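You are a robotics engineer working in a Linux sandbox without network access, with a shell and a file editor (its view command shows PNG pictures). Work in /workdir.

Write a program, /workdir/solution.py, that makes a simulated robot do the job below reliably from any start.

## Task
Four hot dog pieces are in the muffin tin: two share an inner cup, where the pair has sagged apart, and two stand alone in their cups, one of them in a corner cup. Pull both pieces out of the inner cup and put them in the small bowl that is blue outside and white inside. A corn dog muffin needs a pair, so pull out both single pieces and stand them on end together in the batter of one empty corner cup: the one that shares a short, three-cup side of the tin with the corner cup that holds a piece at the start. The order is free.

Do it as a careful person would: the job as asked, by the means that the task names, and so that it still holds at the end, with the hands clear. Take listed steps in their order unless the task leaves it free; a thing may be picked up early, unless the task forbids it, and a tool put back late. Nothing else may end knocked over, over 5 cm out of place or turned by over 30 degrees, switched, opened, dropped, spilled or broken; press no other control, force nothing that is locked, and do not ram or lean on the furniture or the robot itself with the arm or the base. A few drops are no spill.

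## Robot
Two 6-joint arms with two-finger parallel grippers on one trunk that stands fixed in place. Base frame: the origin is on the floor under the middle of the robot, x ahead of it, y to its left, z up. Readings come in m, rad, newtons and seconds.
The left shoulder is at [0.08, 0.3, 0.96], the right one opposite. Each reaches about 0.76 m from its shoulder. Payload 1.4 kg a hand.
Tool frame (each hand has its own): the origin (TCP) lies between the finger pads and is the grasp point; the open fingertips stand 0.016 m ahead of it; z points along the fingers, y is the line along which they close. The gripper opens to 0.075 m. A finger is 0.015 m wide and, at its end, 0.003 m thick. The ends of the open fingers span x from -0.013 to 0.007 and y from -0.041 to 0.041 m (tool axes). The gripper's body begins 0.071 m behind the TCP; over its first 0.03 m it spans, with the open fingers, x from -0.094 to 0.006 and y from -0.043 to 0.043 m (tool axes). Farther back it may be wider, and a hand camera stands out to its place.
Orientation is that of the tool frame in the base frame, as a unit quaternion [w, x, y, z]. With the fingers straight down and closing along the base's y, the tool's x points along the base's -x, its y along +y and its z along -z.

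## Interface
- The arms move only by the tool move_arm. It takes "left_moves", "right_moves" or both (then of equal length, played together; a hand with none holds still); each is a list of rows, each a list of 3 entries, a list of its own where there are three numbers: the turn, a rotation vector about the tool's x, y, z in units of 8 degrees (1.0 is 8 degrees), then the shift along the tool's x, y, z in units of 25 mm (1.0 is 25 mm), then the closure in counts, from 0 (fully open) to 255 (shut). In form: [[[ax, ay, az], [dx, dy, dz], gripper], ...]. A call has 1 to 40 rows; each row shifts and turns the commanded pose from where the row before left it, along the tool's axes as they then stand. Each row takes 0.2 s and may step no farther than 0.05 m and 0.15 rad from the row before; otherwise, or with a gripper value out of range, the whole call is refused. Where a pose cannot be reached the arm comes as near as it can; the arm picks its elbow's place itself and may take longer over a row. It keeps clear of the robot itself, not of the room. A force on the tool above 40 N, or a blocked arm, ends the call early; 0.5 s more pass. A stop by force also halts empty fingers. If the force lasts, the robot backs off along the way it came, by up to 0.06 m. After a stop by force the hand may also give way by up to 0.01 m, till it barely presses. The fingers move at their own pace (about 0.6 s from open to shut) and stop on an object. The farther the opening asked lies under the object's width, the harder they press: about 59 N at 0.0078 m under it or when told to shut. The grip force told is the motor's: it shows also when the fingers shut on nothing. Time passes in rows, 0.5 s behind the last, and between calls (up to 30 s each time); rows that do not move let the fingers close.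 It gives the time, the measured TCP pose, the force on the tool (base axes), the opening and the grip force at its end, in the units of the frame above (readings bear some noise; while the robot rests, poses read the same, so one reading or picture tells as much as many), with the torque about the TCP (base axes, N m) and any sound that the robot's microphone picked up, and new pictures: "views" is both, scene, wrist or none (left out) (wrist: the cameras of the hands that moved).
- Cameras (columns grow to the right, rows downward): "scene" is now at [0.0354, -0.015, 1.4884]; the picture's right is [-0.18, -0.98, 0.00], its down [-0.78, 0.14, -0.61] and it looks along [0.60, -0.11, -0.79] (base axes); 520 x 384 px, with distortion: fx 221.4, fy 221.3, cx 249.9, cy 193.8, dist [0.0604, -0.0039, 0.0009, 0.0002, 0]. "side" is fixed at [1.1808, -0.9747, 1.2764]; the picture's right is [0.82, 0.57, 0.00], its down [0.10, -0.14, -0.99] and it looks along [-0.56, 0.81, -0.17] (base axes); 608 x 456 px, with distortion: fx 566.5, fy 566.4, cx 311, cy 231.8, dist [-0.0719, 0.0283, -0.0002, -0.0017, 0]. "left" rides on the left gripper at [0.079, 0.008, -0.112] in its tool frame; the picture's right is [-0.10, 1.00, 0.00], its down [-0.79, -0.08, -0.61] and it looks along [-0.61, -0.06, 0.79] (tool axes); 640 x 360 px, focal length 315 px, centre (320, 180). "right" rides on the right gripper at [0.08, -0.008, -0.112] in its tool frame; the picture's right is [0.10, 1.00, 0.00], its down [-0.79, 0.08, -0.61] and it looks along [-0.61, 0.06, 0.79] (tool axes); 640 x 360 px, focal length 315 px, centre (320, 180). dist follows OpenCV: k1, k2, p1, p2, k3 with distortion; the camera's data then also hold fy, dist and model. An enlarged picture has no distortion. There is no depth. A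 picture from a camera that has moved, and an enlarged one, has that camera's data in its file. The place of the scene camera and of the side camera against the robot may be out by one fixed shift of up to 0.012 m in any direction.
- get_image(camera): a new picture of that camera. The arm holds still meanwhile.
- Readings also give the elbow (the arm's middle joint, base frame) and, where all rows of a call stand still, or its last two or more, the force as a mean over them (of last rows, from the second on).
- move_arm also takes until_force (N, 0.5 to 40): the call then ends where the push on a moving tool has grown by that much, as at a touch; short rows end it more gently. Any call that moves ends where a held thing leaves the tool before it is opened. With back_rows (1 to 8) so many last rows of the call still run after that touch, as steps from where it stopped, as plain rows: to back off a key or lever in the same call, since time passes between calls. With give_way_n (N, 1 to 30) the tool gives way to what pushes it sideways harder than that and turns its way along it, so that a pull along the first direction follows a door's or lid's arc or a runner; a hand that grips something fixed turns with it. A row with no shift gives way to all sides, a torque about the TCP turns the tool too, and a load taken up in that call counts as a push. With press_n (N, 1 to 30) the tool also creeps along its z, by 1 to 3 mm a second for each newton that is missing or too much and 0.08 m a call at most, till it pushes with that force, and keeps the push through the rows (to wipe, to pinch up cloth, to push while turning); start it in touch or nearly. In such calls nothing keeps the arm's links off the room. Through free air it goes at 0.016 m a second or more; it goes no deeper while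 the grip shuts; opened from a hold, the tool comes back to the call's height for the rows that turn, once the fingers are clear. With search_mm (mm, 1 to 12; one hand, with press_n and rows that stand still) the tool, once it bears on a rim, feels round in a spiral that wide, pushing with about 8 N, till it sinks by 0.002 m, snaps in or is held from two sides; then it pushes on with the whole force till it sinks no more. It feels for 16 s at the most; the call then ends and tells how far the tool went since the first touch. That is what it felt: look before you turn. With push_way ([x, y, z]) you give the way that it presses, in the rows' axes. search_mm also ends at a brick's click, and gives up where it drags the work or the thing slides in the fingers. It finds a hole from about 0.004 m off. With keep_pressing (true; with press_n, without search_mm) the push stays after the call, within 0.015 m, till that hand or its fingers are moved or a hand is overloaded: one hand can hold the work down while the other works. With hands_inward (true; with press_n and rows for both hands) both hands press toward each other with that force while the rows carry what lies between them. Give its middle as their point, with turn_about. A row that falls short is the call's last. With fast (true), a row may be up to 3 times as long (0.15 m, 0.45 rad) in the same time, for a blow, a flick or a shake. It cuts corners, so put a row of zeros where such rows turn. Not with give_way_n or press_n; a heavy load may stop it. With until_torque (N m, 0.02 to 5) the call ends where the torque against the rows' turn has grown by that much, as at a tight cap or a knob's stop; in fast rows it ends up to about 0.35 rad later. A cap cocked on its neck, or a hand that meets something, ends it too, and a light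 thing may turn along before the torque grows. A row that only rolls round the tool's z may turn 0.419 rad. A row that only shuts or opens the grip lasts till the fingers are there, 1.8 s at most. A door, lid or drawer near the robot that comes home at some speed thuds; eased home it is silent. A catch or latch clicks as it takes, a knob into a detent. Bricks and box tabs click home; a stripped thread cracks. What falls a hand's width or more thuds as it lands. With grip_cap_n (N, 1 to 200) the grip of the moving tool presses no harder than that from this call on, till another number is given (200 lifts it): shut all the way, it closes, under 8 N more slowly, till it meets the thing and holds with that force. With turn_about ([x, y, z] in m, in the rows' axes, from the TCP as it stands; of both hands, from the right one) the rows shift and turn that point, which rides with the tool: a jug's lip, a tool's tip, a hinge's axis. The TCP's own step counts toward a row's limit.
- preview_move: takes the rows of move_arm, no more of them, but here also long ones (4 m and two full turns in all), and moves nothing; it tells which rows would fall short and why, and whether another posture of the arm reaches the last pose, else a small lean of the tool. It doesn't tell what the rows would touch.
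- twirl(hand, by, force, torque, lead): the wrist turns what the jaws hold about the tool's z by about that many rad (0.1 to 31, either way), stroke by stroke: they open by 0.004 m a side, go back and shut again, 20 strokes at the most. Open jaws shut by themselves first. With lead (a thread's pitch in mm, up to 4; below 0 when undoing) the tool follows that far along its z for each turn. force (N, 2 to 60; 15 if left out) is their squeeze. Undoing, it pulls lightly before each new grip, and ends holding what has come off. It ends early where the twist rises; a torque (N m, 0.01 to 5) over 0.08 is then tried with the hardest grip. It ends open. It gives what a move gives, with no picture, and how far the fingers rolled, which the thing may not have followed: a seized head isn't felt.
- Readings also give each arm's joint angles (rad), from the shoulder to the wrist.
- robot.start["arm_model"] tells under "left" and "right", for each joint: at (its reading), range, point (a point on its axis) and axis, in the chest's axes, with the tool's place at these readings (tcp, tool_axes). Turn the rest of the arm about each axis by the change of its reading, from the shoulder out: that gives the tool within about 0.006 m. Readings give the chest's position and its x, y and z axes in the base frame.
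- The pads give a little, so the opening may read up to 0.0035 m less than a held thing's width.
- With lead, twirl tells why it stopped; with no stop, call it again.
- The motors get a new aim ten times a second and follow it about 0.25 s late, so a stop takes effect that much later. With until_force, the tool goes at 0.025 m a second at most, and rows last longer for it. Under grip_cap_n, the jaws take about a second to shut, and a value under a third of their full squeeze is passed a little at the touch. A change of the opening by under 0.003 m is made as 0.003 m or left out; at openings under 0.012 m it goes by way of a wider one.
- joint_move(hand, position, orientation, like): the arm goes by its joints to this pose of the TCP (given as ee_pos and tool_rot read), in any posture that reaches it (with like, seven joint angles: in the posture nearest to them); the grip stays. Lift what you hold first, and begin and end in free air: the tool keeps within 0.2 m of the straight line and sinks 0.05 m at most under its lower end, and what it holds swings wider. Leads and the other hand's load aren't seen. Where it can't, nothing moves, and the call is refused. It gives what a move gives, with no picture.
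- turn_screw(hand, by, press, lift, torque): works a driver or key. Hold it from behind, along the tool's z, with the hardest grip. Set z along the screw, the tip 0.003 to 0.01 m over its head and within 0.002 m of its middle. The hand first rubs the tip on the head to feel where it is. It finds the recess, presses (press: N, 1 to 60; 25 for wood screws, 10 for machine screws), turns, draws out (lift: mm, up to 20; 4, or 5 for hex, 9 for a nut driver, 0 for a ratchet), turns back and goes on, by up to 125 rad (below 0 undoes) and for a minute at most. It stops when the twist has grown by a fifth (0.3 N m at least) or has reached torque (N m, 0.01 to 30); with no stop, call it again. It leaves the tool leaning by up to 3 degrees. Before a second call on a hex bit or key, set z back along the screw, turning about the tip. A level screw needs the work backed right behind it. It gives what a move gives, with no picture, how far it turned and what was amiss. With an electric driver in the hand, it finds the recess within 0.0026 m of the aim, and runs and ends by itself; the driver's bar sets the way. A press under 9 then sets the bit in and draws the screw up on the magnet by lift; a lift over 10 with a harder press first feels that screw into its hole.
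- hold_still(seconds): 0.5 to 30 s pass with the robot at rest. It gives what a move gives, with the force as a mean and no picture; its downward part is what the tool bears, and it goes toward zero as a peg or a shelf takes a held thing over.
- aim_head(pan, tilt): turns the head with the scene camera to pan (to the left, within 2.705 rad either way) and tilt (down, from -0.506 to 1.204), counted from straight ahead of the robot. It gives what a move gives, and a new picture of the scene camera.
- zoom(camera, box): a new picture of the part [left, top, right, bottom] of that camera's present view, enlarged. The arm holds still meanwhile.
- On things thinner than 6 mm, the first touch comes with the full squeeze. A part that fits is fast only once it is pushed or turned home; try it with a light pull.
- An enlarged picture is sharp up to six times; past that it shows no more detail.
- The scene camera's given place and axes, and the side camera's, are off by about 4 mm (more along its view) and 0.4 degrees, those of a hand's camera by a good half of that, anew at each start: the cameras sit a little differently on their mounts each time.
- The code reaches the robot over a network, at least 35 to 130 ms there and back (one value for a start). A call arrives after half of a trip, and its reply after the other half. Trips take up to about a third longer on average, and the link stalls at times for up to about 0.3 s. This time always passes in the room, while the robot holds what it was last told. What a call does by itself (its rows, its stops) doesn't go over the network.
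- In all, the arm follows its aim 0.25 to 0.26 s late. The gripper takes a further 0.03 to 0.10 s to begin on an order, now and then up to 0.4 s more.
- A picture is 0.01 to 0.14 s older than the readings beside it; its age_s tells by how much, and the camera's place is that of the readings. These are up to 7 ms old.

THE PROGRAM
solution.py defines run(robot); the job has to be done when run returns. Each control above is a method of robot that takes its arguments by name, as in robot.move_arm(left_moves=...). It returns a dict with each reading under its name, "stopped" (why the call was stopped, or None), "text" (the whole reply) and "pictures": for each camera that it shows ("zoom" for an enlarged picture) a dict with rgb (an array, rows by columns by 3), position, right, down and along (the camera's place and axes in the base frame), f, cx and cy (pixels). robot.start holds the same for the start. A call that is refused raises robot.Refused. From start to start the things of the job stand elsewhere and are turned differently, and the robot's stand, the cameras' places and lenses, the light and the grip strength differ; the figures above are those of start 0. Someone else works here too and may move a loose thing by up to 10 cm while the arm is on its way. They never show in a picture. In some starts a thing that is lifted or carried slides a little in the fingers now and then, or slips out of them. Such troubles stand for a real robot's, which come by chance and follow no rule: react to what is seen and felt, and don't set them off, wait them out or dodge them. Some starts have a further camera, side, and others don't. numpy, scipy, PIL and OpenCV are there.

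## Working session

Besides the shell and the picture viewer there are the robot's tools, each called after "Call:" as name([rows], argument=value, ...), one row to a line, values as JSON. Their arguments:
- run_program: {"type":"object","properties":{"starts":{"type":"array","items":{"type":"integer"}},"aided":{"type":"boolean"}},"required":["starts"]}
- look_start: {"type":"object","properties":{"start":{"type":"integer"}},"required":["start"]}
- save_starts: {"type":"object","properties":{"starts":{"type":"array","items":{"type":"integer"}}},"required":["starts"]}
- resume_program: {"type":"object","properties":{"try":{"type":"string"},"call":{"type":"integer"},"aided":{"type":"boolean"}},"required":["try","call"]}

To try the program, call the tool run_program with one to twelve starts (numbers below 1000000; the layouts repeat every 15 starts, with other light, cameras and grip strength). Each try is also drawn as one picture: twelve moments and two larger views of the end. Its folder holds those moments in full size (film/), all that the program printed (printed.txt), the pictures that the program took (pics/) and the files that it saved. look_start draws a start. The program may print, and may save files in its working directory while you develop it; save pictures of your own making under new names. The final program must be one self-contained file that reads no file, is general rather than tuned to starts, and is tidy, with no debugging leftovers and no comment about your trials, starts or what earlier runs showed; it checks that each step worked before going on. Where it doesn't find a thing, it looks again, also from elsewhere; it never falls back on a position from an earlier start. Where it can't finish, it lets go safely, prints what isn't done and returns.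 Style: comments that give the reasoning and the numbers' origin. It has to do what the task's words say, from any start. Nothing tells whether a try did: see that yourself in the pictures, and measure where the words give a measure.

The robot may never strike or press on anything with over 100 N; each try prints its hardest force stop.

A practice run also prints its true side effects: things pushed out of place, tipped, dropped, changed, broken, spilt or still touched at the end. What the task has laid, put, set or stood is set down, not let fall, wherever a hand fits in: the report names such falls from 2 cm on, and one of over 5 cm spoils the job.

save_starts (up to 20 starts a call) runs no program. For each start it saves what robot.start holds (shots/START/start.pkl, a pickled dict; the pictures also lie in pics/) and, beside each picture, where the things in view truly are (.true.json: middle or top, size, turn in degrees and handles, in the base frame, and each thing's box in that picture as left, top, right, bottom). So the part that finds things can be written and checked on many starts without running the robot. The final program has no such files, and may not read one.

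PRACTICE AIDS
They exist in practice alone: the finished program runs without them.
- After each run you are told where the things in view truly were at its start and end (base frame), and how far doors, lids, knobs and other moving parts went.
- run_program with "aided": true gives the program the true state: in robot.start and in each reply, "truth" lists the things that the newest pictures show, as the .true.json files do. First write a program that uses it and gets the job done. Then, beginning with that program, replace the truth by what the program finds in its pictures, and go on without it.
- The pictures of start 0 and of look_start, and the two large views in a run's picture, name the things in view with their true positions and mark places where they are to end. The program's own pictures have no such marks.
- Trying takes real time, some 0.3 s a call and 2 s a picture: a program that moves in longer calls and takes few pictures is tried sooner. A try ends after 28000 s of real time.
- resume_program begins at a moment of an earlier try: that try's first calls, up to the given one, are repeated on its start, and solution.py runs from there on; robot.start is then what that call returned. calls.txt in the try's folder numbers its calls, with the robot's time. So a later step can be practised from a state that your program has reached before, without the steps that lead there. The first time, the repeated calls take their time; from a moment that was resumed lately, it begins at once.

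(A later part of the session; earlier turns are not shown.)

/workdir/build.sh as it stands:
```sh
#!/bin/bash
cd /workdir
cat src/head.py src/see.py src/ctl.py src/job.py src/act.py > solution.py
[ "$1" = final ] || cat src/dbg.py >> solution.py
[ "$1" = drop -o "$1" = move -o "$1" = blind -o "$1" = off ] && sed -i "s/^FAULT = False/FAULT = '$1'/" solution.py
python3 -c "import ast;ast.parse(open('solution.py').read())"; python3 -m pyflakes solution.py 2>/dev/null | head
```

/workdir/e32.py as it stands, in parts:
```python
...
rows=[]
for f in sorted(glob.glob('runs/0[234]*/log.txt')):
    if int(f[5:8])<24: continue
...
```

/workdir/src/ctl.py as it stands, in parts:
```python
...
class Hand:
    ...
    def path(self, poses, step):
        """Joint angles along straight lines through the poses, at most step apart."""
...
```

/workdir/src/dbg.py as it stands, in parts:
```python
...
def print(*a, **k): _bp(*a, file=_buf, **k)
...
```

Call:
run_program(starts=[195,196,197,201,202,206,208,210,211,212,216,227], aided=true)

```text
start 195: the program ran to its end; ended at 496 s after 286 calls; force stops 0; side effects: none; picture: runs/044_start195/film.png
truly, at the start (base frame, m): hot dog piece middle [0.699, 0.159, 0.943], turned 8.0 degrees; cereal bowl middle [0.604, -0.172, 0.944], turned -117.0 degrees; hot dog piece middle [0.689, 0.123, 0.942], turned 174.0 degrees; hot dog piece middle [0.618, 0.249, 0.941], turned 0.0 degrees; near row first muffin cup top [0.609, 0.063, 0.912], turned 0.0 degrees; hot dog piece middle [0.702, 0.251, 0.945], turned -14.0 degrees; muffin tin middle [0.735, 0.15, 0.925], turned 0.0 degrees
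truly, at the end (base frame, m): hot dog piece middle [0.608, -0.167, 0.923], turned -37.0 degrees; cereal bowl middle [0.604, -0.172, 0.944], turned -117.0 degrees; hot dog piece middle [0.585, -0.162, 0.942], turned -122.0 degrees; hot dog piece middle [0.606, 0.065, 0.94], turned -6.0 degrees; near row first muffin cup top [0.609, 0.063, 0.912], turned 0.0 degrees; hot dog piece middle [0.603, 0.051, 0.947], turned -10.0 degrees
END calls 286 t 496.4 cpu 84 C[-129 -86 940] t7 D[-132 -100 947] t3

start 196: the program ran to its end; ended at 450 s after 266 calls; force stops 0; side effects: none; picture: runs/044_start196/film.png
truly, at the start (base frame, m): hot dog piece middle [0.562, 0.159, 0.943], turned 8.0 degrees; cereal bowl middle [0.518, -0.202, 0.944], turned -136.0 degrees; hot dog piece middle [0.552, 0.123, 0.942], turned 174.0 degrees; hot dog piece middle [0.481, 0.249, 0.941], turned 0.0 degrees; near row first muffin cup top [0.472, 0.063, 0.912], turned 0.0 degrees; hot dog piece middle [0.565, 0.251, 0.945], turned -14.0 degrees; muffin tin middle [0.598, 0.15, 0.925], turned 0.0 degrees
truly, at the end (base frame, m): hot dog piece middle [0.516, -0.184, 0.926], turned -16.0 degrees; cereal bowl middle [0.518, -0.202, 0.944], turned -136.0 degrees; hot dog piece middle [0.519, -0.224, 0.923], turned -98.0 degrees; hot dog piece middle [0.469, 0.067, 0.94], turned 0.0 degrees; near row first muffin cup top [0.472, 0.063, 0.912], turned 0.0 degrees; hot dog piece middle [0.47, 0.055, 0.945], turned 1.0 degrees; muffin tin middle [0.598, 0.15, 0.925], turned 0.0 degrees
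END calls 266 t 449.9 cpu 71 C[-129 -83 940] t5 D[-128 -95 945] t4

start 197: the program ran to its end; ended at 510 s after 311 calls; force stops 0; side effects: none; picture: runs/044_start197/film.png
truly, at the start (base frame, m): hot dog piece middle [0.684, 0.142, 0.943], turned 8.0 degrees; cereal bowl middle [0.624, -0.147, 0.944], turned -143.0 degrees; hot dog piece middle [0.674, 0.106, 0.942], turned 174.0 degrees; hot dog piece middle [0.603, 0.232, 0.941], turned 0.0 degrees; near row first muffin cup top [0.594, 0.046, 0.912], turned 0.0 degrees; hot dog piece middle [0.687, 0.234, 0.945], turned -14.0 degrees; muffin tin middle [0.72, 0.133, 0.925], turned 0.0 degrees
truly, at the end (base frame, m): hot dog piece middle [0.629, -0.146, 0.923], turned -75.0 degrees; cereal bowl middle [0.624, -0.147, 0.944], turned -143.0 degrees; hot dog piece middle [0.618, -0.168, 0.942], turned -167.0 degrees; hot dog piece middle [0.602, 0.045, 0.939], turned -26.0 degrees; near row first muffin cup top [0.594, 0.046, 0.912], turned 0.0 degrees; hot dog piece middle [0.596, 0.034, 0.947], turned -35.0 degrees
END calls 311 t 510.4 cpu 75 C[-118 -89 939] t0 D[-124 -100 947] t6

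start 201: the program ran to its end; ended at 454 s after 282 calls; force stops 0; side effects: none; picture: runs/044_start201/film.png
truly, at the start (base frame, m): hot dog piece middle [0.589, 0.109, 0.943], turned 8.0 degrees; cereal bowl middle [0.655, -0.218, 0.944], turned 15.0 degrees; hot dog piece middle [0.579, 0.073, 0.942], turned 174.0 degrees; hot dog piece middle [0.508, 0.199, 0.941], turned 0.0 degrees; near row first muffin cup top [0.499, 0.013, 0.912], turned 0.0 degrees; hot dog piece middle [0.592, 0.201, 0.945], turned -14.0 degrees; muffin tin middle [0.625, 0.1, 0.925], turned 0.0 degrees
truly, at the end (base frame, m): hot dog piece middle [0.654, -0.236, 0.947], turned -12.0 degrees; cereal bowl middle [0.655, -0.218, 0.944], turned 15.0 degrees; hot dog piece middle [0.672, -0.223, 0.923], turned -165.0 degrees; hot dog piece middle [0.499, 0.018, 0.94], turned -2.0 degrees; near row first muffin cup top [0.499, 0.013, 0.912], turned 0.0 degrees; hot dog piece middle [0.498, 0.005, 0.946], turned -2.0 degrees
END calls 282 t 454.4 cpu 67 C[-126 -82 940] t4 D[-127 -95 946] t2

start 202: the program ran to its end; ended at 498 s after 303 calls; force stops 0; side effects: none; picture: runs/044_start202/film.png
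truly, at the start (base frame, m): hot dog piece middle [0.684, 0.198, 0.943], turned 8.0 degrees; cereal bowl middle [0.676, -0.149, 0.944], turned -35.0 degrees; hot dog piece middle [0.674, 0.162, 0.942], turned 174.0 degrees; hot dog piece middle [0.603, 0.288, 0.941], turned 0.0 degrees; near row first muffin cup top [0.594, 0.102, 0.912], turned 0.0 degrees; hot dog piece middle [0.687, 0.29, 0.945], turned -14.0 degrees; muffin tin middle [0.72, 0.189, 0.925], turned 0.0 degrees
truly, at the end (base frame, m): hot dog piece middle [0.682, -0.164, 0.947], turned 14.0 degrees; cereal bowl middle [0.676, -0.149, 0.944], turned -35.0 degrees; hot dog piece middle [0.677, -0.133, 0.942], turned 179.0 degrees; hot dog piece middle [0.591, 0.101, 0.94], turned 2.0 degrees; near row first muffin cup top [0.594, 0.103, 0.912], turned 0.0 degrees; hot dog piece middle [0.595, 0.088, 0.945], turned -4.0 degrees
END calls 303 t 498.5 cpu 81 C[-129 -89 940] t7 D[-125 -102 945] t2

start 206: the program ran to its end; ended at 458 s after 278 calls; force stops 0; side effects: none; picture: runs/044_start206/film.png
truly, at the start (base frame, m): hot dog piece middle [0.634, 0.157, 0.943], turned 8.0 degrees; cereal bowl middle [0.599, -0.207, 0.944], turned -166.0 degrees; hot dog piece middle [0.624, 0.121, 0.942], turned 174.0 degrees; hot dog piece middle [0.553, 0.247, 0.941], turned 0.0 degrees; near row first muffin cup top [0.544, 0.061, 0.912], turned 0.0 degrees; hot dog piece middle [0.637, 0.249, 0.945], turned -14.0 degrees; muffin tin middle [0.67, 0.148, 0.925], turned 0.0 degrees
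truly, at the end (base frame, m): hot dog piece middle [0.593, -0.208, 0.923], turned 23.0 degrees; cereal bowl middle [0.599, -0.207, 0.944], turned -166.0 degrees; hot dog piece middle [0.613, -0.21, 0.923], turned -161.0 degrees; hot dog piece middle [0.541, 0.062, 0.944], turned 4.0 degrees; near row first muffin cup top [0.544, 0.061, 0.912], turned 0.0 degrees; hot dog piece middle [0.54, 0.049, 0.947], turned 3.0 degrees
END calls 278 t 458.1 cpu 71 C[-129 -86 944] t10 D[-130 -99 947] t5

start 208: the program ran to its end; ended at 456 s after 273 calls; force stops 0; side effects: none; picture: runs/044_start208/film.png
truly, at the start (base frame, m): hot dog piece middle [0.637, 0.159, 0.943], turned 8.0 degrees; cereal bowl middle [0.538, -0.195, 0.944], turned 176.0 degrees; hot dog piece middle [0.627, 0.123, 0.942], turned 174.0 degrees; hot dog piece middle [0.556, 0.249, 0.941], turned 0.0 degrees; near row first muffin cup top [0.547, 0.063, 0.912], turned 0.0 degrees; hot dog piece middle [0.64, 0.251, 0.945], turned -14.0 degrees; muffin tin middle [0.673, 0.15, 0.925], turned 0.0 degrees
truly, at the end (base frame, m): hot dog piece middle [0.549, -0.214, 0.947], turned 7.0 degrees; cereal bowl middle [0.538, -0.195, 0.944], turned 176.0 degrees; hot dog piece middle [0.526, -0.198, 0.923], turned 148.0 degrees; hot dog piece middle [0.546, 0.065, 0.939], turned -7.0 degrees; near row first muffin cup top [0.547, 0.063, 0.912], turned 0.0 degrees; hot dog piece middle [0.547, 0.052, 0.945], turned -1.0 degrees
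END calls 273 t 455.6 cpu 70 C[-127 -85 939] t0 D[-126 -98 945] t2

start 210: the program ran to its end; ended at 494 s after 282 calls; force stops 0; side effects: none; picture: runs/044_start210/film.png
truly, at the start (base frame, m): hot dog piece middle [0.699, 0.159, 0.943], turned 8.0 degrees; cereal bowl middle [0.604, -0.172, 0.944], turned -117.0 degrees; hot dog piece middle [0.689, 0.123, 0.942], turned 174.0 degrees; hot dog piece middle [0.618, 0.249, 0.941], turned 0.0 degrees; near row first muffin cup top [0.609, 0.063, 0.912], turned 0.0 degrees; hot dog piece middle [0.702, 0.251, 0.945], turned -14.0 degrees; muffin tin middle [0.735, 0.15, 0.925], turned 0.0 degrees
truly, at the end (base frame, m): hot dog piece middle [0.619, -0.176, 0.947], turned -41.0 degrees; cereal bowl middle [0.604, -0.172, 0.944], turned -117.0 degrees; hot dog piece middle [0.599, -0.187, 0.942], turned 148.0 degrees; hot dog piece middle [0.606, 0.064, 0.94], turned -1.0 degrees; near row first muffin cup top [0.609, 0.063, 0.912], turned 0.0 degrees; hot dog piece middle [0.608, 0.051, 0.944], turned -1.0 degrees
END calls 282 t 494.4 cpu 76 C[-129 -86 940] t4 D[-127 -99 944] t1

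start 211: the program ran to its end; ended at 469 s after 290 calls; force stops 0; side effects: none; picture: runs/044_start211/film.png
truly, at the start (base frame, m): hot dog piece middle [0.562, 0.159, 0.943], turned 8.0 degrees; cereal bowl middle [0.518, -0.202, 0.944], turned -136.0 degrees; hot dog piece middle [0.552, 0.123, 0.942], turned 174.0 degrees; hot dog piece middle [0.481, 0.249, 0.941], turned 0.0 degrees; near row first muffin cup top [0.472, 0.063, 0.912], turned 0.0 degrees; hot dog piece middle [0.565, 0.251, 0.945], turned -14.0 degrees; muffin tin middle [0.598, 0.15, 0.925], turned 0.0 degrees
truly, at the end (base frame, m): hot dog piece middle [0.455, -0.146, 0.947], turned -18.0 degrees; cereal bowl middle [0.442, -0.158, 0.944], turned -136.0 degrees; hot dog piece middle [0.44, -0.162, 0.923], turned -150.0 degrees; hot dog piece middle [0.469, 0.067, 0.941], turned -2.0 degrees; near row first muffin cup top [0.472, 0.063, 0.912], turned 0.0 degrees; hot dog piece middle [0.471, 0.055, 0.946], turned 1.0 degrees; muffin tin middle [0.598, 0.151, 0.925], turned 0.0 degrees
   !! bowl moved at call 55 [0.3176, 0.4147, 1.0635] [0.4237, 0.0576, 1.0304]
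Setback: the bowl is not where it was
END calls 290 t 469.0 cpu 71 C[-129 -84 941] t11 D[-127 -96 946] t3

start 212: the program ran to its end; ended at 469 s after 288 calls; force stops 0; side effects: none; picture: runs/044_start212/film.png
truly, at the start (base frame, m): hot dog piece middle [0.684, 0.142, 0.943], turned 8.0 degrees; cereal bowl middle [0.624, -0.147, 0.944], turned -143.0 degrees; hot dog piece middle [0.674, 0.106, 0.942], turned 174.0 degrees; hot dog piece middle [0.603, 0.232, 0.941], turned 0.0 degrees; near row first muffin cup top [0.594, 0.046, 0.912], turned 0.0 degrees; hot dog piece middle [0.687, 0.234, 0.945], turned -14.0 degrees; muffin tin middle [0.72, 0.133, 0.925], turned 0.0 degrees
truly, at the end (base frame, m): hot dog piece middle [0.637, -0.158, 0.947], turned 45.0 degrees; cereal bowl middle [0.624, -0.147, 0.944], turned -143.0 degrees; hot dog piece middle [0.615, -0.132, 0.942], turned -168.0 degrees; hot dog piece middle [0.594, 0.047, 0.942], turned -10.0 degrees; near row first muffin cup top [0.594, 0.046, 0.912], turned 0.0 degrees; hot dog piece middle [0.59, 0.032, 0.948], turned -18.0 degrees
END calls 288 t 469.0 cpu 71 C[-126 -86 942] t11 D[-130 -101 948] t5

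start 216: the program ran to its end; ended at 485 s after 301 calls; force stops 0; side effects: none; picture: runs/044_start216/film.png
truly, at the start (base frame, m): hot dog piece middle [0.589, 0.109, 0.943], turned 8.0 degrees; cereal bowl middle [0.655, -0.218, 0.944], turned 15.0 degrees; hot dog piece middle [0.579, 0.073, 0.942], turned 174.0 degrees; hot dog piece middle [0.508, 0.199, 0.941], turned 0.0 degrees; near row first muffin cup top [0.499, 0.013, 0.912], turned 0.0 degrees; hot dog piece middle [0.592, 0.201, 0.945], turned -14.0 degrees; muffin tin middle [0.625, 0.1, 0.925], turned 0.0 degrees
truly, at the end (base frame, m): hot dog piece middle [0.657, -0.207, 0.947], turned 12.0 degrees; cereal bowl middle [0.655, -0.218, 0.944], turned 15.0 degrees; hot dog piece middle [0.667, -0.23, 0.942], turned -144.0 degrees; hot dog piece middle [0.499, 0.017, 0.94], turned -2.0 degrees; near row first muffin cup top [0.499, 0.013, 0.912], turned 0.0 degrees; hot dog piece middle [0.499, 0.004, 0.946], turned -1.0 degrees
END calls 301 t 484.8 cpu 69 C[-126 -83 940] t4 D[-126 -96 946] t4

start 227: the program ran to its end; ended at 456 s after 272 calls; force stops 0; side effects: none; picture: runs/044_start227/film.png
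truly, at the start (base frame, m): hot dog piece middle [0.684, 0.142, 0.943], turned 8.0 degrees; cereal bowl middle [0.624, -0.147, 0.944], turned -143.0 degrees; hot dog piece middle [0.674, 0.106, 0.942], turned 174.0 degrees; hot dog piece middle [0.603, 0.232, 0.941], turned 0.0 degrees; near row first muffin cup top [0.594, 0.046, 0.912], turned 0.0 degrees; hot dog piece middle [0.687, 0.234, 0.945], turned -14.0 degrees; muffin tin middle [0.72, 0.133, 0.925], turned 0.0 degrees
truly, at the end (base frame, m): hot dog piece middle [0.625, -0.165, 0.947], turned 0.0 degrees; cereal bowl middle [0.624, -0.147, 0.944], turned -143.0 degrees; hot dog piece middle [0.63, -0.133, 0.942], turned 165.0 degrees; hot dog piece middle [0.594, 0.046, 0.941], turned -15.0 degrees; near row first muffin cup top [0.594, 0.046, 0.912], turned 0.0 degrees; hot dog piece middle [0.586, 0.033, 0.945], turned -17.0 degrees
END calls 272 t 456.4 cpu 76 C[-126 -87 941] t11 D[-134 -100 945] t4
```

```bash
cd /workdir && sed "s#runs/0\[234\]\*#runs/044*#" e32.py > e33.py && python3 e33.py; grep -v '    row' runs/044_start197/log.txt | sed -n '/PICK.* C /,$p' | grep -E 'PICK|PUT|PRESS|at#|reg|mid|gap|Done' | cut -c1-120; ./build.sh final && awk 'length>120' solution.py; grep -c -E 'FAULT|truth|pickle|dev only' solution.py; cp solution.py my/solution_045.py; rm -rf my/src_045; cp -r src my/src_045
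```

```text
47
dz pct [-4.   -3.54 -2.7   0.    4.    4.54  5.  ]
|d| pct [ 3.7  5.5  7.9  9.9 10.6 10.6]
foot pct [0.  1.  3.  3.7 5.  5. ]
PICK #177 left C -> 0 [-117 93 961] 46/48 open 40  ft10
   reg l Tin True q0.58 d[1 -10 -1] r[-6.9 -2.1  0.7] shift [3 13 -6]
   fit close 0.85 moved [-0 0 -0] mid[-117 96 939] lean 10>67 f171 L54
   at#186 [-117 94 961] 46/48 err [-1 1 -1] q4 0.94
PUT #191 w 8.6 F 3.5
   reg l Tin True q0.54 d[-1 2 4] r[ 0.7 -3.2 -0.4] shift [3 11 -10]
   fit hand 0.66 moved [2 1 2] mid[-137 -75 1022] lean 5>-7 f88 L53
   at#205 [-132 -79 954] -2/57 err [2 -1 3] q4 1.48
      C mid[-110 -83 940] lean 3>118 f74 L54 e3 dt1
      D mid[-29 100 942] lean 13>146 f80 L62 e5 dt3
PICK #218 left D -> 0 [-37 99 964] -13/50 open 41  ft10
   reg l Tin True q0.71 d[-2 0 5] r[-2.1  0.3 -0.3] shift [3 5 -12]
   fit close 0.91 moved [1 1 1] mid[-29 100 943] lean 13>148 f78 L62
   at#228 [-36 100 964] -13/50 err [-0 -1 -1] q4 1.01
PUT #233 w 8.8 F 4.0
   reg l Tin True q0.70 d[2 -4 -0] r[-1.5  0.5 -0.1] shift [1 9 -12]
   fit hand 0.80 moved [0 -0 -1] mid[-134 -94 1043] lean 7>165 f72 L62
   at#242 [-125 -98 962] -17/38 err [-1 -0 1] q4 0.74
      C mid[-111 -81 940] lean 5>-58 f76 L54 e2 dt3
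      D mid[-128 -103 947] lean 3>-9 f75 L62 e3 dt1
   gap 14.9
PRESS #255
   reg l Tin True q0.76 d[-1 -1 3] r[-0.6  0.5  0.1] shift [3 9 -10]
   at#269 [-121 -91 962] -40/40 err [0 -1 -0] q4 0.81
      C mid[-113 -88 940] lean 11>-154 f66 L54 e4 dt1
      D mid[-124 -101 946] lean 3>-30 f63 L62 e2 dt-2
   gap 5.0
PRESS #285
   reg l Tin True q0.76 d[-1 -1 2] r[-1.7  1.  -0.1] shift [2 9 -9]
   at#295 [-122 -94 962] -33/40 err [1 1 1] q4 0.85
      C mid[-116 -92 939] lean 5>153 f52 L54 e3 dt5
      D mid[-124 -102 946] lean 3>-67 f61 L62 e2 dt-3
   gap 3.4
Done.
0
```

Call:
run_program(starts=[1060,1061,1062,1063,1064,1065,1066,1067,1068,1069,1070,1071], aided=false)

```text
start 1060: the program ran to its end; ended at 387 s after 249 calls; force stops 0; side effects: none; picture: runs/045_start1060/film.png
truly, at the start (base frame, m): hot dog piece middle [0.634, -0.047, 0.943], turned 8.0 degrees; cereal bowl middle [0.536, -0.358, 0.944], turned -176.0 degrees; hot dog piece middle [0.624, -0.083, 0.942], turned 174.0 degrees; hot dog piece middle [0.553, 0.043, 0.941], turned 0.0 degrees; near row first muffin cup top [0.544, -0.143, 0.912], turned 0.0 degrees; hot dog piece middle [0.637, 0.045, 0.945], turned -14.0 degrees; muffin tin middle [0.67, -0.056, 0.925], turned 0.0 degrees
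truly, at the end (base frame, m): hot dog piece middle [0.531, -0.375, 0.947], turned -14.0 degrees; cereal bowl middle [0.536, -0.358, 0.944], turned -176.0 degrees; hot dog piece middle [0.521, -0.353, 0.942], turned -144.0 degrees; hot dog piece middle [0.537, -0.142, 0.941], turned 4.0 degrees; near row first muffin cup top [0.544, -0.143, 0.912], turned 0.0 degrees; hot dog piece middle [0.54, -0.157, 0.946], turned -4.0 degrees
Done.

start 1061: the program ran to its end; ended at 448 s after 267 calls; force stops 0; side effects: none; picture: runs/045_start1061/film.png
truly, at the start (base frame, m): hot dog piece middle [0.634, 0.157, 0.943], turned 8.0 degrees; cereal bowl middle [0.599, -0.207, 0.944], turned -166.0 degrees; hot dog piece middle [0.624, 0.121, 0.942], turned 174.0 degrees; hot dog piece middle [0.553, 0.247, 0.941], turned 0.0 degrees; near row first muffin cup top [0.544, 0.061, 0.912], turned 0.0 degrees; hot dog piece middle [0.637, 0.249, 0.945], turned -14.0 degrees; muffin tin middle [0.67, 0.148, 0.925], turned 0.0 degrees
truly, at the end (base frame, m): hot dog piece middle [0.612, -0.202, 0.947], turned -32.0 degrees; cereal bowl middle [0.599, -0.207, 0.944], turned -166.0 degrees; hot dog piece middle [0.594, -0.226, 0.925], turned 154.0 degrees; hot dog piece middle [0.54, 0.062, 0.94], turned -4.0 degrees; near row first muffin cup top [0.544, 0.061, 0.912], turned 0.0 degrees; hot dog piece middle [0.542, 0.048, 0.947], turned -4.0 degrees
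Done.

start 1062: the program ran to its end; ended at 359 s after 207 calls; force stops 0; side effects: none; picture: runs/045_start1062/film.png
truly, at the start (base frame, m): hot dog piece middle [0.634, -0.088, 0.943], turned 8.0 degrees; cereal bowl middle [0.627, -0.399, 0.944], turned 121.0 degrees; hot dog piece middle [0.624, -0.124, 0.942], turned 174.0 degrees; hot dog piece middle [0.553, 0.002, 0.941], turned 0.0 degrees; near row first muffin cup top [0.544, -0.184, 0.912], turned 0.0 degrees; hot dog piece middle [0.637, 0.004, 0.945], turned -14.0 degrees; muffin tin middle [0.67, -0.097, 0.925], turned 0.0 degrees
truly, at the end (base frame, m): hot dog piece middle [0.634, -0.399, 0.923], turned -53.0 degrees; cereal bowl middle [0.627, -0.399, 0.944], turned 121.0 degrees; hot dog piece middle [0.627, -0.381, 0.942], turned 155.0 degrees; hot dog piece middle [0.542, -0.18, 0.941], turned -1.0 degrees; near row first muffin cup top [0.544, -0.184, 0.912], turned 0.0 degrees; hot dog piece middle [0.542, -0.192, 0.946], turned 0.0 degrees
Setback: a pair and two single pieces, one in a corner cup, are not what is seen
Done.

start 1063: the program ran to its end; ended at 455 s after 273 calls; force stops 0; side effects: none; picture: runs/045_start1063/film.png
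truly, at the start (base frame, m): hot dog piece middle [0.637, 0.159, 0.943], turned 8.0 degrees; cereal bowl middle [0.538, -0.195, 0.944], turned 176.0 degrees; hot dog piece middle [0.627, 0.123, 0.942], turned 174.0 degrees; hot dog piece middle [0.556, 0.249, 0.941], turned 0.0 degrees; near row first muffin cup top [0.547, 0.063, 0.912], turned 0.0 degrees; hot dog piece middle [0.64, 0.251, 0.945], turned -14.0 degrees; muffin tin middle [0.673, 0.15, 0.925], turned 0.0 degrees
truly, at the end (base frame, m): hot dog piece middle [0.543, -0.181, 0.947], turned -17.0 degrees; cereal bowl middle [0.538, -0.195, 0.944], turned 176.0 degrees; hot dog piece middle [0.537, -0.201, 0.923], turned -124.0 degrees; hot dog piece middle [0.546, 0.065, 0.94], turned -3.0 degrees; near row first muffin cup top [0.547, 0.063, 0.912], turned 0.0 degrees; hot dog piece middle [0.548, 0.051, 0.945], turned -2.0 degrees
Done.

start 1064: the program ran to its end; ended at 402 s after 233 calls; force stops 0; side effects: none; picture: runs/045_start1064/film.png
truly, at the start (base frame, m): hot dog piece middle [0.586, 0.109, 0.943], turned 8.0 degrees; cereal bowl middle [0.616, -0.196, 0.944], turned -3.0 degrees; hot dog piece middle [0.576, 0.073, 0.942], turned 174.0 degrees; hot dog piece middle [0.505, 0.199, 0.941], turned 0.0 degrees; near row first muffin cup top [0.496, 0.013, 0.912], turned 0.0 degrees; hot dog piece middle [0.589, 0.201, 0.945], turned -14.0 degrees; muffin tin middle [0.622, 0.1, 0.925], turned 0.0 degrees
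truly, at the end (base frame, m): hot dog piece middle [0.613, -0.212, 0.947], turned 2.0 degrees; cereal bowl middle [0.616, -0.196, 0.944], turned -3.0 degrees; hot dog piece middle [0.632, -0.203, 0.923], turned -170.0 degrees; hot dog piece middle [0.492, 0.016, 0.94], turned -2.0 degrees; near row first muffin cup top [0.496, 0.013, 0.912], turned 0.0 degrees; hot dog piece middle [0.491, 0.003, 0.944], turned -2.0 degrees
Done.

start 1065: the program ran to its end; ended at 468 s after 277 calls; force stops 0; side effects: none; picture: runs/045_start1065/film.png
truly, at the start (base frame, m): hot dog piece middle [0.699, 0.159, 0.943], turned 8.0 degrees; cereal bowl middle [0.604, -0.172, 0.944], turned -117.0 degrees; hot dog piece middle [0.689, 0.123, 0.942], turned 174.0 degrees; hot dog piece middle [0.618, 0.249, 0.941], turned 0.0 degrees; near row first muffin cup top [0.609, 0.063, 0.912], turned 0.0 degrees; hot dog piece middle [0.702, 0.251, 0.945], turned -14.0 degrees; muffin tin middle [0.735, 0.15, 0.925], turned 0.0 degrees
truly, at the end (base frame, m): hot dog piece middle [0.608, -0.182, 0.947], turned 42.0 degrees; cereal bowl middle [0.604, -0.172, 0.944], turned -117.0 degrees; hot dog piece middle [0.592, -0.169, 0.942], turned -137.0 degrees; hot dog piece middle [0.608, 0.066, 0.94], turned -1.0 degrees; near row first muffin cup top [0.609, 0.063, 0.912], turned 0.0 degrees; hot dog piece middle [0.608, 0.051, 0.945], turned -5.0 degrees
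Done.

start 1066: the program ran to its end; ended at 439 s after 272 calls; force stops 0; side effects: none; picture: runs/045_start1066/film.png
truly, at the start (base frame, m): hot dog piece middle [0.562, 0.159, 0.943], turned 8.0 degrees; cereal bowl middle [0.518, -0.202, 0.944], turned -136.0 degrees; hot dog piece middle [0.552, 0.123, 0.942], turned 174.0 degrees; hot dog piece middle [0.481, 0.249, 0.941], turned 0.0 degrees; near row first muffin cup top [0.472, 0.063, 0.912], turned 0.0 degrees; hot dog piece middle [0.565, 0.251, 0.945], turned -14.0 degrees; muffin tin middle [0.598, 0.15, 0.925], turned 0.0 degrees
truly, at the end (base frame, m): hot dog piece middle [0.517, -0.186, 0.947], turned 16.0 degrees; cereal bowl middle [0.518, -0.203, 0.944], turned -135.0 degrees; hot dog piece middle [0.53, -0.213, 0.942], turned -126.0 degrees; hot dog piece middle [0.469, 0.068, 0.94], turned 1.0 degrees; near row first muffin cup top [0.472, 0.063, 0.912], turned 0.0 degrees; hot dog piece middle [0.469, 0.055, 0.945], turned 1.0 degrees; muffin tin middle [0.598, 0.151, 0.925], turned 0.0 degrees
Done.

start 1067: the program ran to its end; ended at 451 s after 276 calls; force stops 0; side effects: none; picture: runs/045_start1067/film.png
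truly, at the start (base frame, m): hot dog piece middle [0.684, 0.142, 0.943], turned 8.0 degrees; cereal bowl middle [0.624, -0.147, 0.944], turned -143.0 degrees; hot dog piece middle [0.674, 0.106, 0.942], turned 174.0 degrees; hot dog piece middle [0.603, 0.232, 0.941], turned 0.0 degrees; near row first muffin cup top [0.594, 0.046, 0.912], turned 0.0 degrees; hot dog piece middle [0.687, 0.234, 0.945], turned -14.0 degrees; muffin tin middle [0.72, 0.133, 0.925], turned 0.0 degrees
truly, at the end (base frame, m): hot dog piece middle [0.626, -0.133, 0.947], turned 15.0 degrees; cereal bowl middle [0.624, -0.147, 0.944], turned -143.0 degrees; hot dog piece middle [0.615, -0.158, 0.942], turned 150.0 degrees; hot dog piece middle [0.593, 0.048, 0.94], turned -10.0 degrees; near row first muffin cup top [0.594, 0.046, 0.912], turned 0.0 degrees; hot dog piece middle [0.588, 0.034, 0.948], turned -21.0 degrees
Done.

start 1068: the program ran to its end; ended at 440 s after 258 calls; force stops 0; side effects: none; picture: runs/045_start1068/film.png
truly, at the start (base frame, m): hot dog piece middle [0.588, 0.059, 0.943], turned 8.0 degrees; cereal bowl middle [0.464, -0.208, 0.944], turned -2.0 degrees; hot dog piece middle [0.578, 0.023, 0.942], turned 174.0 degrees; hot dog piece middle [0.507, 0.149, 0.941], turned 0.0 degrees; near row first muffin cup top [0.498, -0.037, 0.912], turned 0.0 degrees; hot dog piece middle [0.591, 0.151, 0.945], turned -14.0 degrees; muffin tin middle [0.624, 0.05, 0.925], turned 0.0 degrees
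truly, at the end (base frame, m): hot dog piece middle [0.468, -0.206, 0.923], turned -50.0 degrees; cereal bowl middle [0.463, -0.21, 0.944], turned 1.0 degrees; hot dog piece middle [0.454, -0.202, 0.929], turned -138.0 degrees; hot dog piece middle [0.497, -0.036, 0.94], turned -2.0 degrees; near row first muffin cup top [0.498, -0.037, 0.912], turned 0.0 degrees; hot dog piece middle [0.5, -0.049, 0.944], turned 1.0 degrees; side plate middle [0.725, 0.5, 0.92], turned -180.0 degrees
Done.

start 1069: the program ran to its end; ended at 326 s after 198 calls; force stops 0; side effects: none; picture: runs/045_start1069/film.png
truly, at the start (base frame, m): hot dog piece middle [0.583, 0.059, 0.943], turned 8.0 degrees; cereal bowl middle [0.556, -0.256, 0.944], turned 30.0 degrees; hot dog piece middle [0.573, 0.023, 0.942], turned 174.0 degrees; hot dog piece middle [0.502, 0.149, 0.941], turned 0.0 degrees; near row first muffin cup top [0.493, -0.037, 0.912], turned 0.0 degrees; hot dog piece middle [0.586, 0.151, 0.945], turned -14.0 degrees; muffin tin middle [0.619, 0.05, 0.925], turned 0.0 degrees
truly, at the end (base frame, m): hot dog piece middle [0.55, -0.27, 0.947], turned -12.0 degrees; cereal bowl middle [0.556, -0.256, 0.944], turned 30.0 degrees; hot dog piece middle [0.562, -0.245, 0.942], turned 150.0 degrees; hot dog piece middle [0.488, -0.036, 0.94], turned -1.0 degrees; near row first muffin cup top [0.493, -0.037, 0.912], turned 0.0 degrees; hot dog piece middle [0.487, -0.051, 0.947], turned -9.0 degrees
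Done.

start 1070: the program ran to its end; ended at 451 s after 280 calls; force stops 0; side effects: none; picture: runs/045_start1070/film.png
truly, at the start (base frame, m): hot dog piece middle [0.634, 0.102, 0.943], turned 8.0 degrees; cereal bowl middle [0.594, -0.211, 0.944], turned -52.0 degrees; hot dog piece middle [0.624, 0.066, 0.942], turned 174.0 degrees; hot dog piece middle [0.553, 0.192, 0.941], turned 0.0 degrees; near row first muffin cup top [0.544, 0.006, 0.912], turned 0.0 degrees; hot dog piece middle [0.637, 0.194, 0.945], turned -14.0 degrees; muffin tin middle [0.67, 0.093, 0.925], turned 0.0 degrees
truly, at the end (base frame, m): hot dog piece middle [0.607, -0.221, 0.947], turned 44.0 degrees; cereal bowl middle [0.593, -0.212, 0.944], turned -50.0 degrees; hot dog piece middle [0.596, -0.198, 0.942], turned 169.0 degrees; hot dog piece middle [0.544, 0.01, 0.94], turned 0.0 degrees; near row first muffin cup top [0.544, 0.006, 0.912], turned 0.0 degrees; hot dog piece middle [0.542, -0.005, 0.95], turned -9.0 degrees
Done.

start 1071: the program ran to its end; ended at 466 s after 276 calls; force stops 0; side effects: none; picture: runs/045_start1071/film.png
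truly, at the start (base frame, m): hot dog piece middle [0.589, 0.109, 0.943], turned 8.0 degrees; cereal bowl middle [0.655, -0.218, 0.944], turned 15.0 degrees; hot dog piece middle [0.579, 0.073, 0.942], turned 174.0 degrees; hot dog piece middle [0.508, 0.199, 0.941], turned 0.0 degrees; near row first muffin cup top [0.499, 0.013, 0.912], turned 0.0 degrees; hot dog piece middle [0.592, 0.201, 0.945], turned -14.0 degrees; muffin tin middle [0.625, 0.1, 0.925], turned 0.0 degrees
truly, at the end (base frame, m): hot dog piece middle [0.656, -0.232, 0.947], turned -6.0 degrees; cereal bowl middle [0.655, -0.218, 0.944], turned 15.0 degrees; hot dog piece middle [0.673, -0.208, 0.928], turned 118.0 degrees; hot dog piece middle [0.499, 0.013, 0.945], turned -3.0 degrees; near row first muffin cup top [0.499, 0.014, 0.912], turned 0.0 degrees; hot dog piece middle [0.5, 0.0, 0.947], turned -11.0 degrees
Setback: stopped in row 9 (right hand): the held thing left the tool; the commanded pose is now the measured one
Done.
```

```bash
cd /workdir; python3 endview.py 'runs/045_*'; python3 - <<'E'
import glob,cv2,numpy as np,os
L=[l.split() for l in open('runs/045_start1071/calls.txt')]
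prev=0
for l in L:
    n,t,name=int(l[0]),float(l[1]),l[3]
    print(f"{n}:{t-prev:.1f}{'' if name=='move_arm' else name[0].upper()}",end=' ')
    prev=t
fs=sorted(glob.glob('runs/045_start1071/pics/*.png'))[8:]
print('\n',[os.path.basename(f)[:-4] for f in fs])
cells=[]
for f in fs:
    im=cv2.imread(f)
    if 'zoom' not in f and 'scene' not in f: im=im[::-1,::-1]
    h,w=im.shape[:2]; s=min(228/w,150/h)
    im=cv2.resize(im,None,fx=s,fy=s,interpolation=cv2.INTER_AREA)
    c=np.zeros((150,228,3),np.uint8); c[:im.shape[0],:im.shape[1]]=im
    cv2.putText(c,os.path.basename(f)[:-4],(3,14),0,.45,(255,255,0),1); cells.append(c)
while len(cells)%7: cells.append(0*cells[0])
cv2.imwrite('my/o2.png',np.vstack([np.hstack(cells[k:k+7]) for k in range(0,len(cells),7)]))
E
```

```text
1:1.6 2:1.7 3:1.0 4:1.9 5:0.8 6:1.9 7:1.8 8:1.0 9:1.9 10:0.8 11:1.3A 12:0.2Z 13:1.6A 14:0.3Z 15:3.1 16:0.8 17:3.6 18:3.0 19:0.9 20:3.7 21:19.1 22:1.7H 23:0.8 24:1.7 25:1.7 26:1.3 27:1.0 28:1.1 29:1.8 30:1.0 31:1.2H 32:1.8 33:1.5 34:1.7 35:1.6H 36:0.9 37:1.6 38:1.4 39:0.9 40:1.0 41:1.1 42:0.8 43:1.0 44:1.9 45:1.7 46:1.2 47:3.1 48:0.1Z 49:0.6Z 50:3.0 51:0.9 52:3.5 53:3.1 54:0.9 55:3.5 56:9.4 57:1.6H 58:0.9 59:1.6 60:1.6 61:1.3 62:1.0 63:1.1 64:0.8 65:0.9 66:0.8 67:1.9 68:1.0 69:1.1H 70:1.9 71:1.4 72:2.5 73:1.6H 74:0.9 75:1.5 76:1.5 77:1.0 78:1.0 79:0.9 80:1.2 81:1.1 82:0.8 83:1.0 84:0.8 85:1.8 86:1.5 87:1.5 88:2.9 89:0.1Z 90:0.5Z 91:3.3 92:0.8 93:3.5 94:3.1 95:0.8 96:3.6 97:9.1 98:1.6H 99:0.8 100:1.5 101:1.4 102:1.3 103:1.0 104:1.1 105:1.0 106:2.8 107:0.9 108:0.8 109:0.9 110:1.3 111:0.8 112:1.1H 113:1.9 114:1.7 115:1.7 116:1.6H 117:0.9 118:1.3 119:1.7 120:0.8 121:1.0 122:0.9 123:0.8 124:1.1 125:1.8 126:1.6 127:1.3 128:3.1 129:0.1Z 130:0.5Z 131:3.3 132:0.8 133:3.3 134:3.2 135:0.9 136:3.5 137:8.0 138:1.7H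 139:0.8 140:1.7 141:1.7 142:1.2 143:1.1 144:0.8 145:0.9 146:0.8 147:1.9 148:0.8 149:1.1H 150:1.9 151:1.6 152:2.6 153:1.2H 154:0.9 155:1.6H 156:0.9 157:2.8 158:1.5 159:1.2 160:1.1 161:0.8 162:1.1 163:1.8 164:1.5 165:1.6 166:2.7 167:0.1Z 168:0.5Z 169:2.6 170:0.9 171:2.8 172:3.6 173:0.8 174:3.8 175:4.6 176:1.7H 177:0.8 178:1.6 179:1.5 180:1.3 181:1.2 182:1.1 183:0.8 184:2.0 185:0.9 186:1.1H 187:1.9 188:1.4 189:2.1 190:1.6H 191:0.9 192:1.4 193:1.6 194:1.1 195:1.0 196:0.9 197:0.8 198:0.9 199:1.2 200:1.8 201:1.4 202:1.3 203:2.8 204:0.2Z 205:0.5Z 206:2.7 207:0.8 208:3.0 209:3.2 210:0.8 211:3.5 212:6.3 213:1.7H 214:0.8 215:1.7 216:1.5 217:1.3 218:1.0 219:1.0 220:0.9 221:0.8 222:0.9 223:2.0 224:0.9 225:1.1H 226:1.8 227:1.5 228:2.3 229:1.6H 230:0.8 231:1.6 232:1.6 233:1.0 234:1.2 235:1.1 236:1.1 237:0.9 238:1.0 239:2.1 240:1.5 241:1.3 242:3.0 243:0.2Z 244:0.4Z 245:2.7 246:0.8 247:3.1 248:2.7 249:0.8 250:3.1 251:6.9 252:1.6H 253:0.8 254:1.6 255:1.4 256:1.3 257:1.0 258:1.1 259:0.8 260:0.8 261:2.3 262:1.3 263:1.2H 264:1.4 265:1.9 266:1.8 267:1.2 268:3.1 269:0.1Z 270:0.5Z 271:2.9 272:0.9 273:3.1 274:2.6 275:0.9 276:3.1 
 ['015_scene', '016_zoom', '018_left', '022_right', '028_left', '044_left', '059_zoom', '060_zoom', '063_left', '067_right', '072_right', '091_right', '108_zoom', '109_zoom', '112_left', '115_right', '121_left', '141_left', '154_zoom', '155_zoom', '158_left', '161_right', '166_right', '185_right', '197_zoom', '198_zoom', '200_left', '204_right', '208_left', '223_left', '237_zoom', '238_zoom', '240_left', '244_right', '248_left', '265_left', '279_zoom', '280_zoom', '282_left', '286_right', '290_right', '307_zoom', '308_zoom', '310_left', '314_right']
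```

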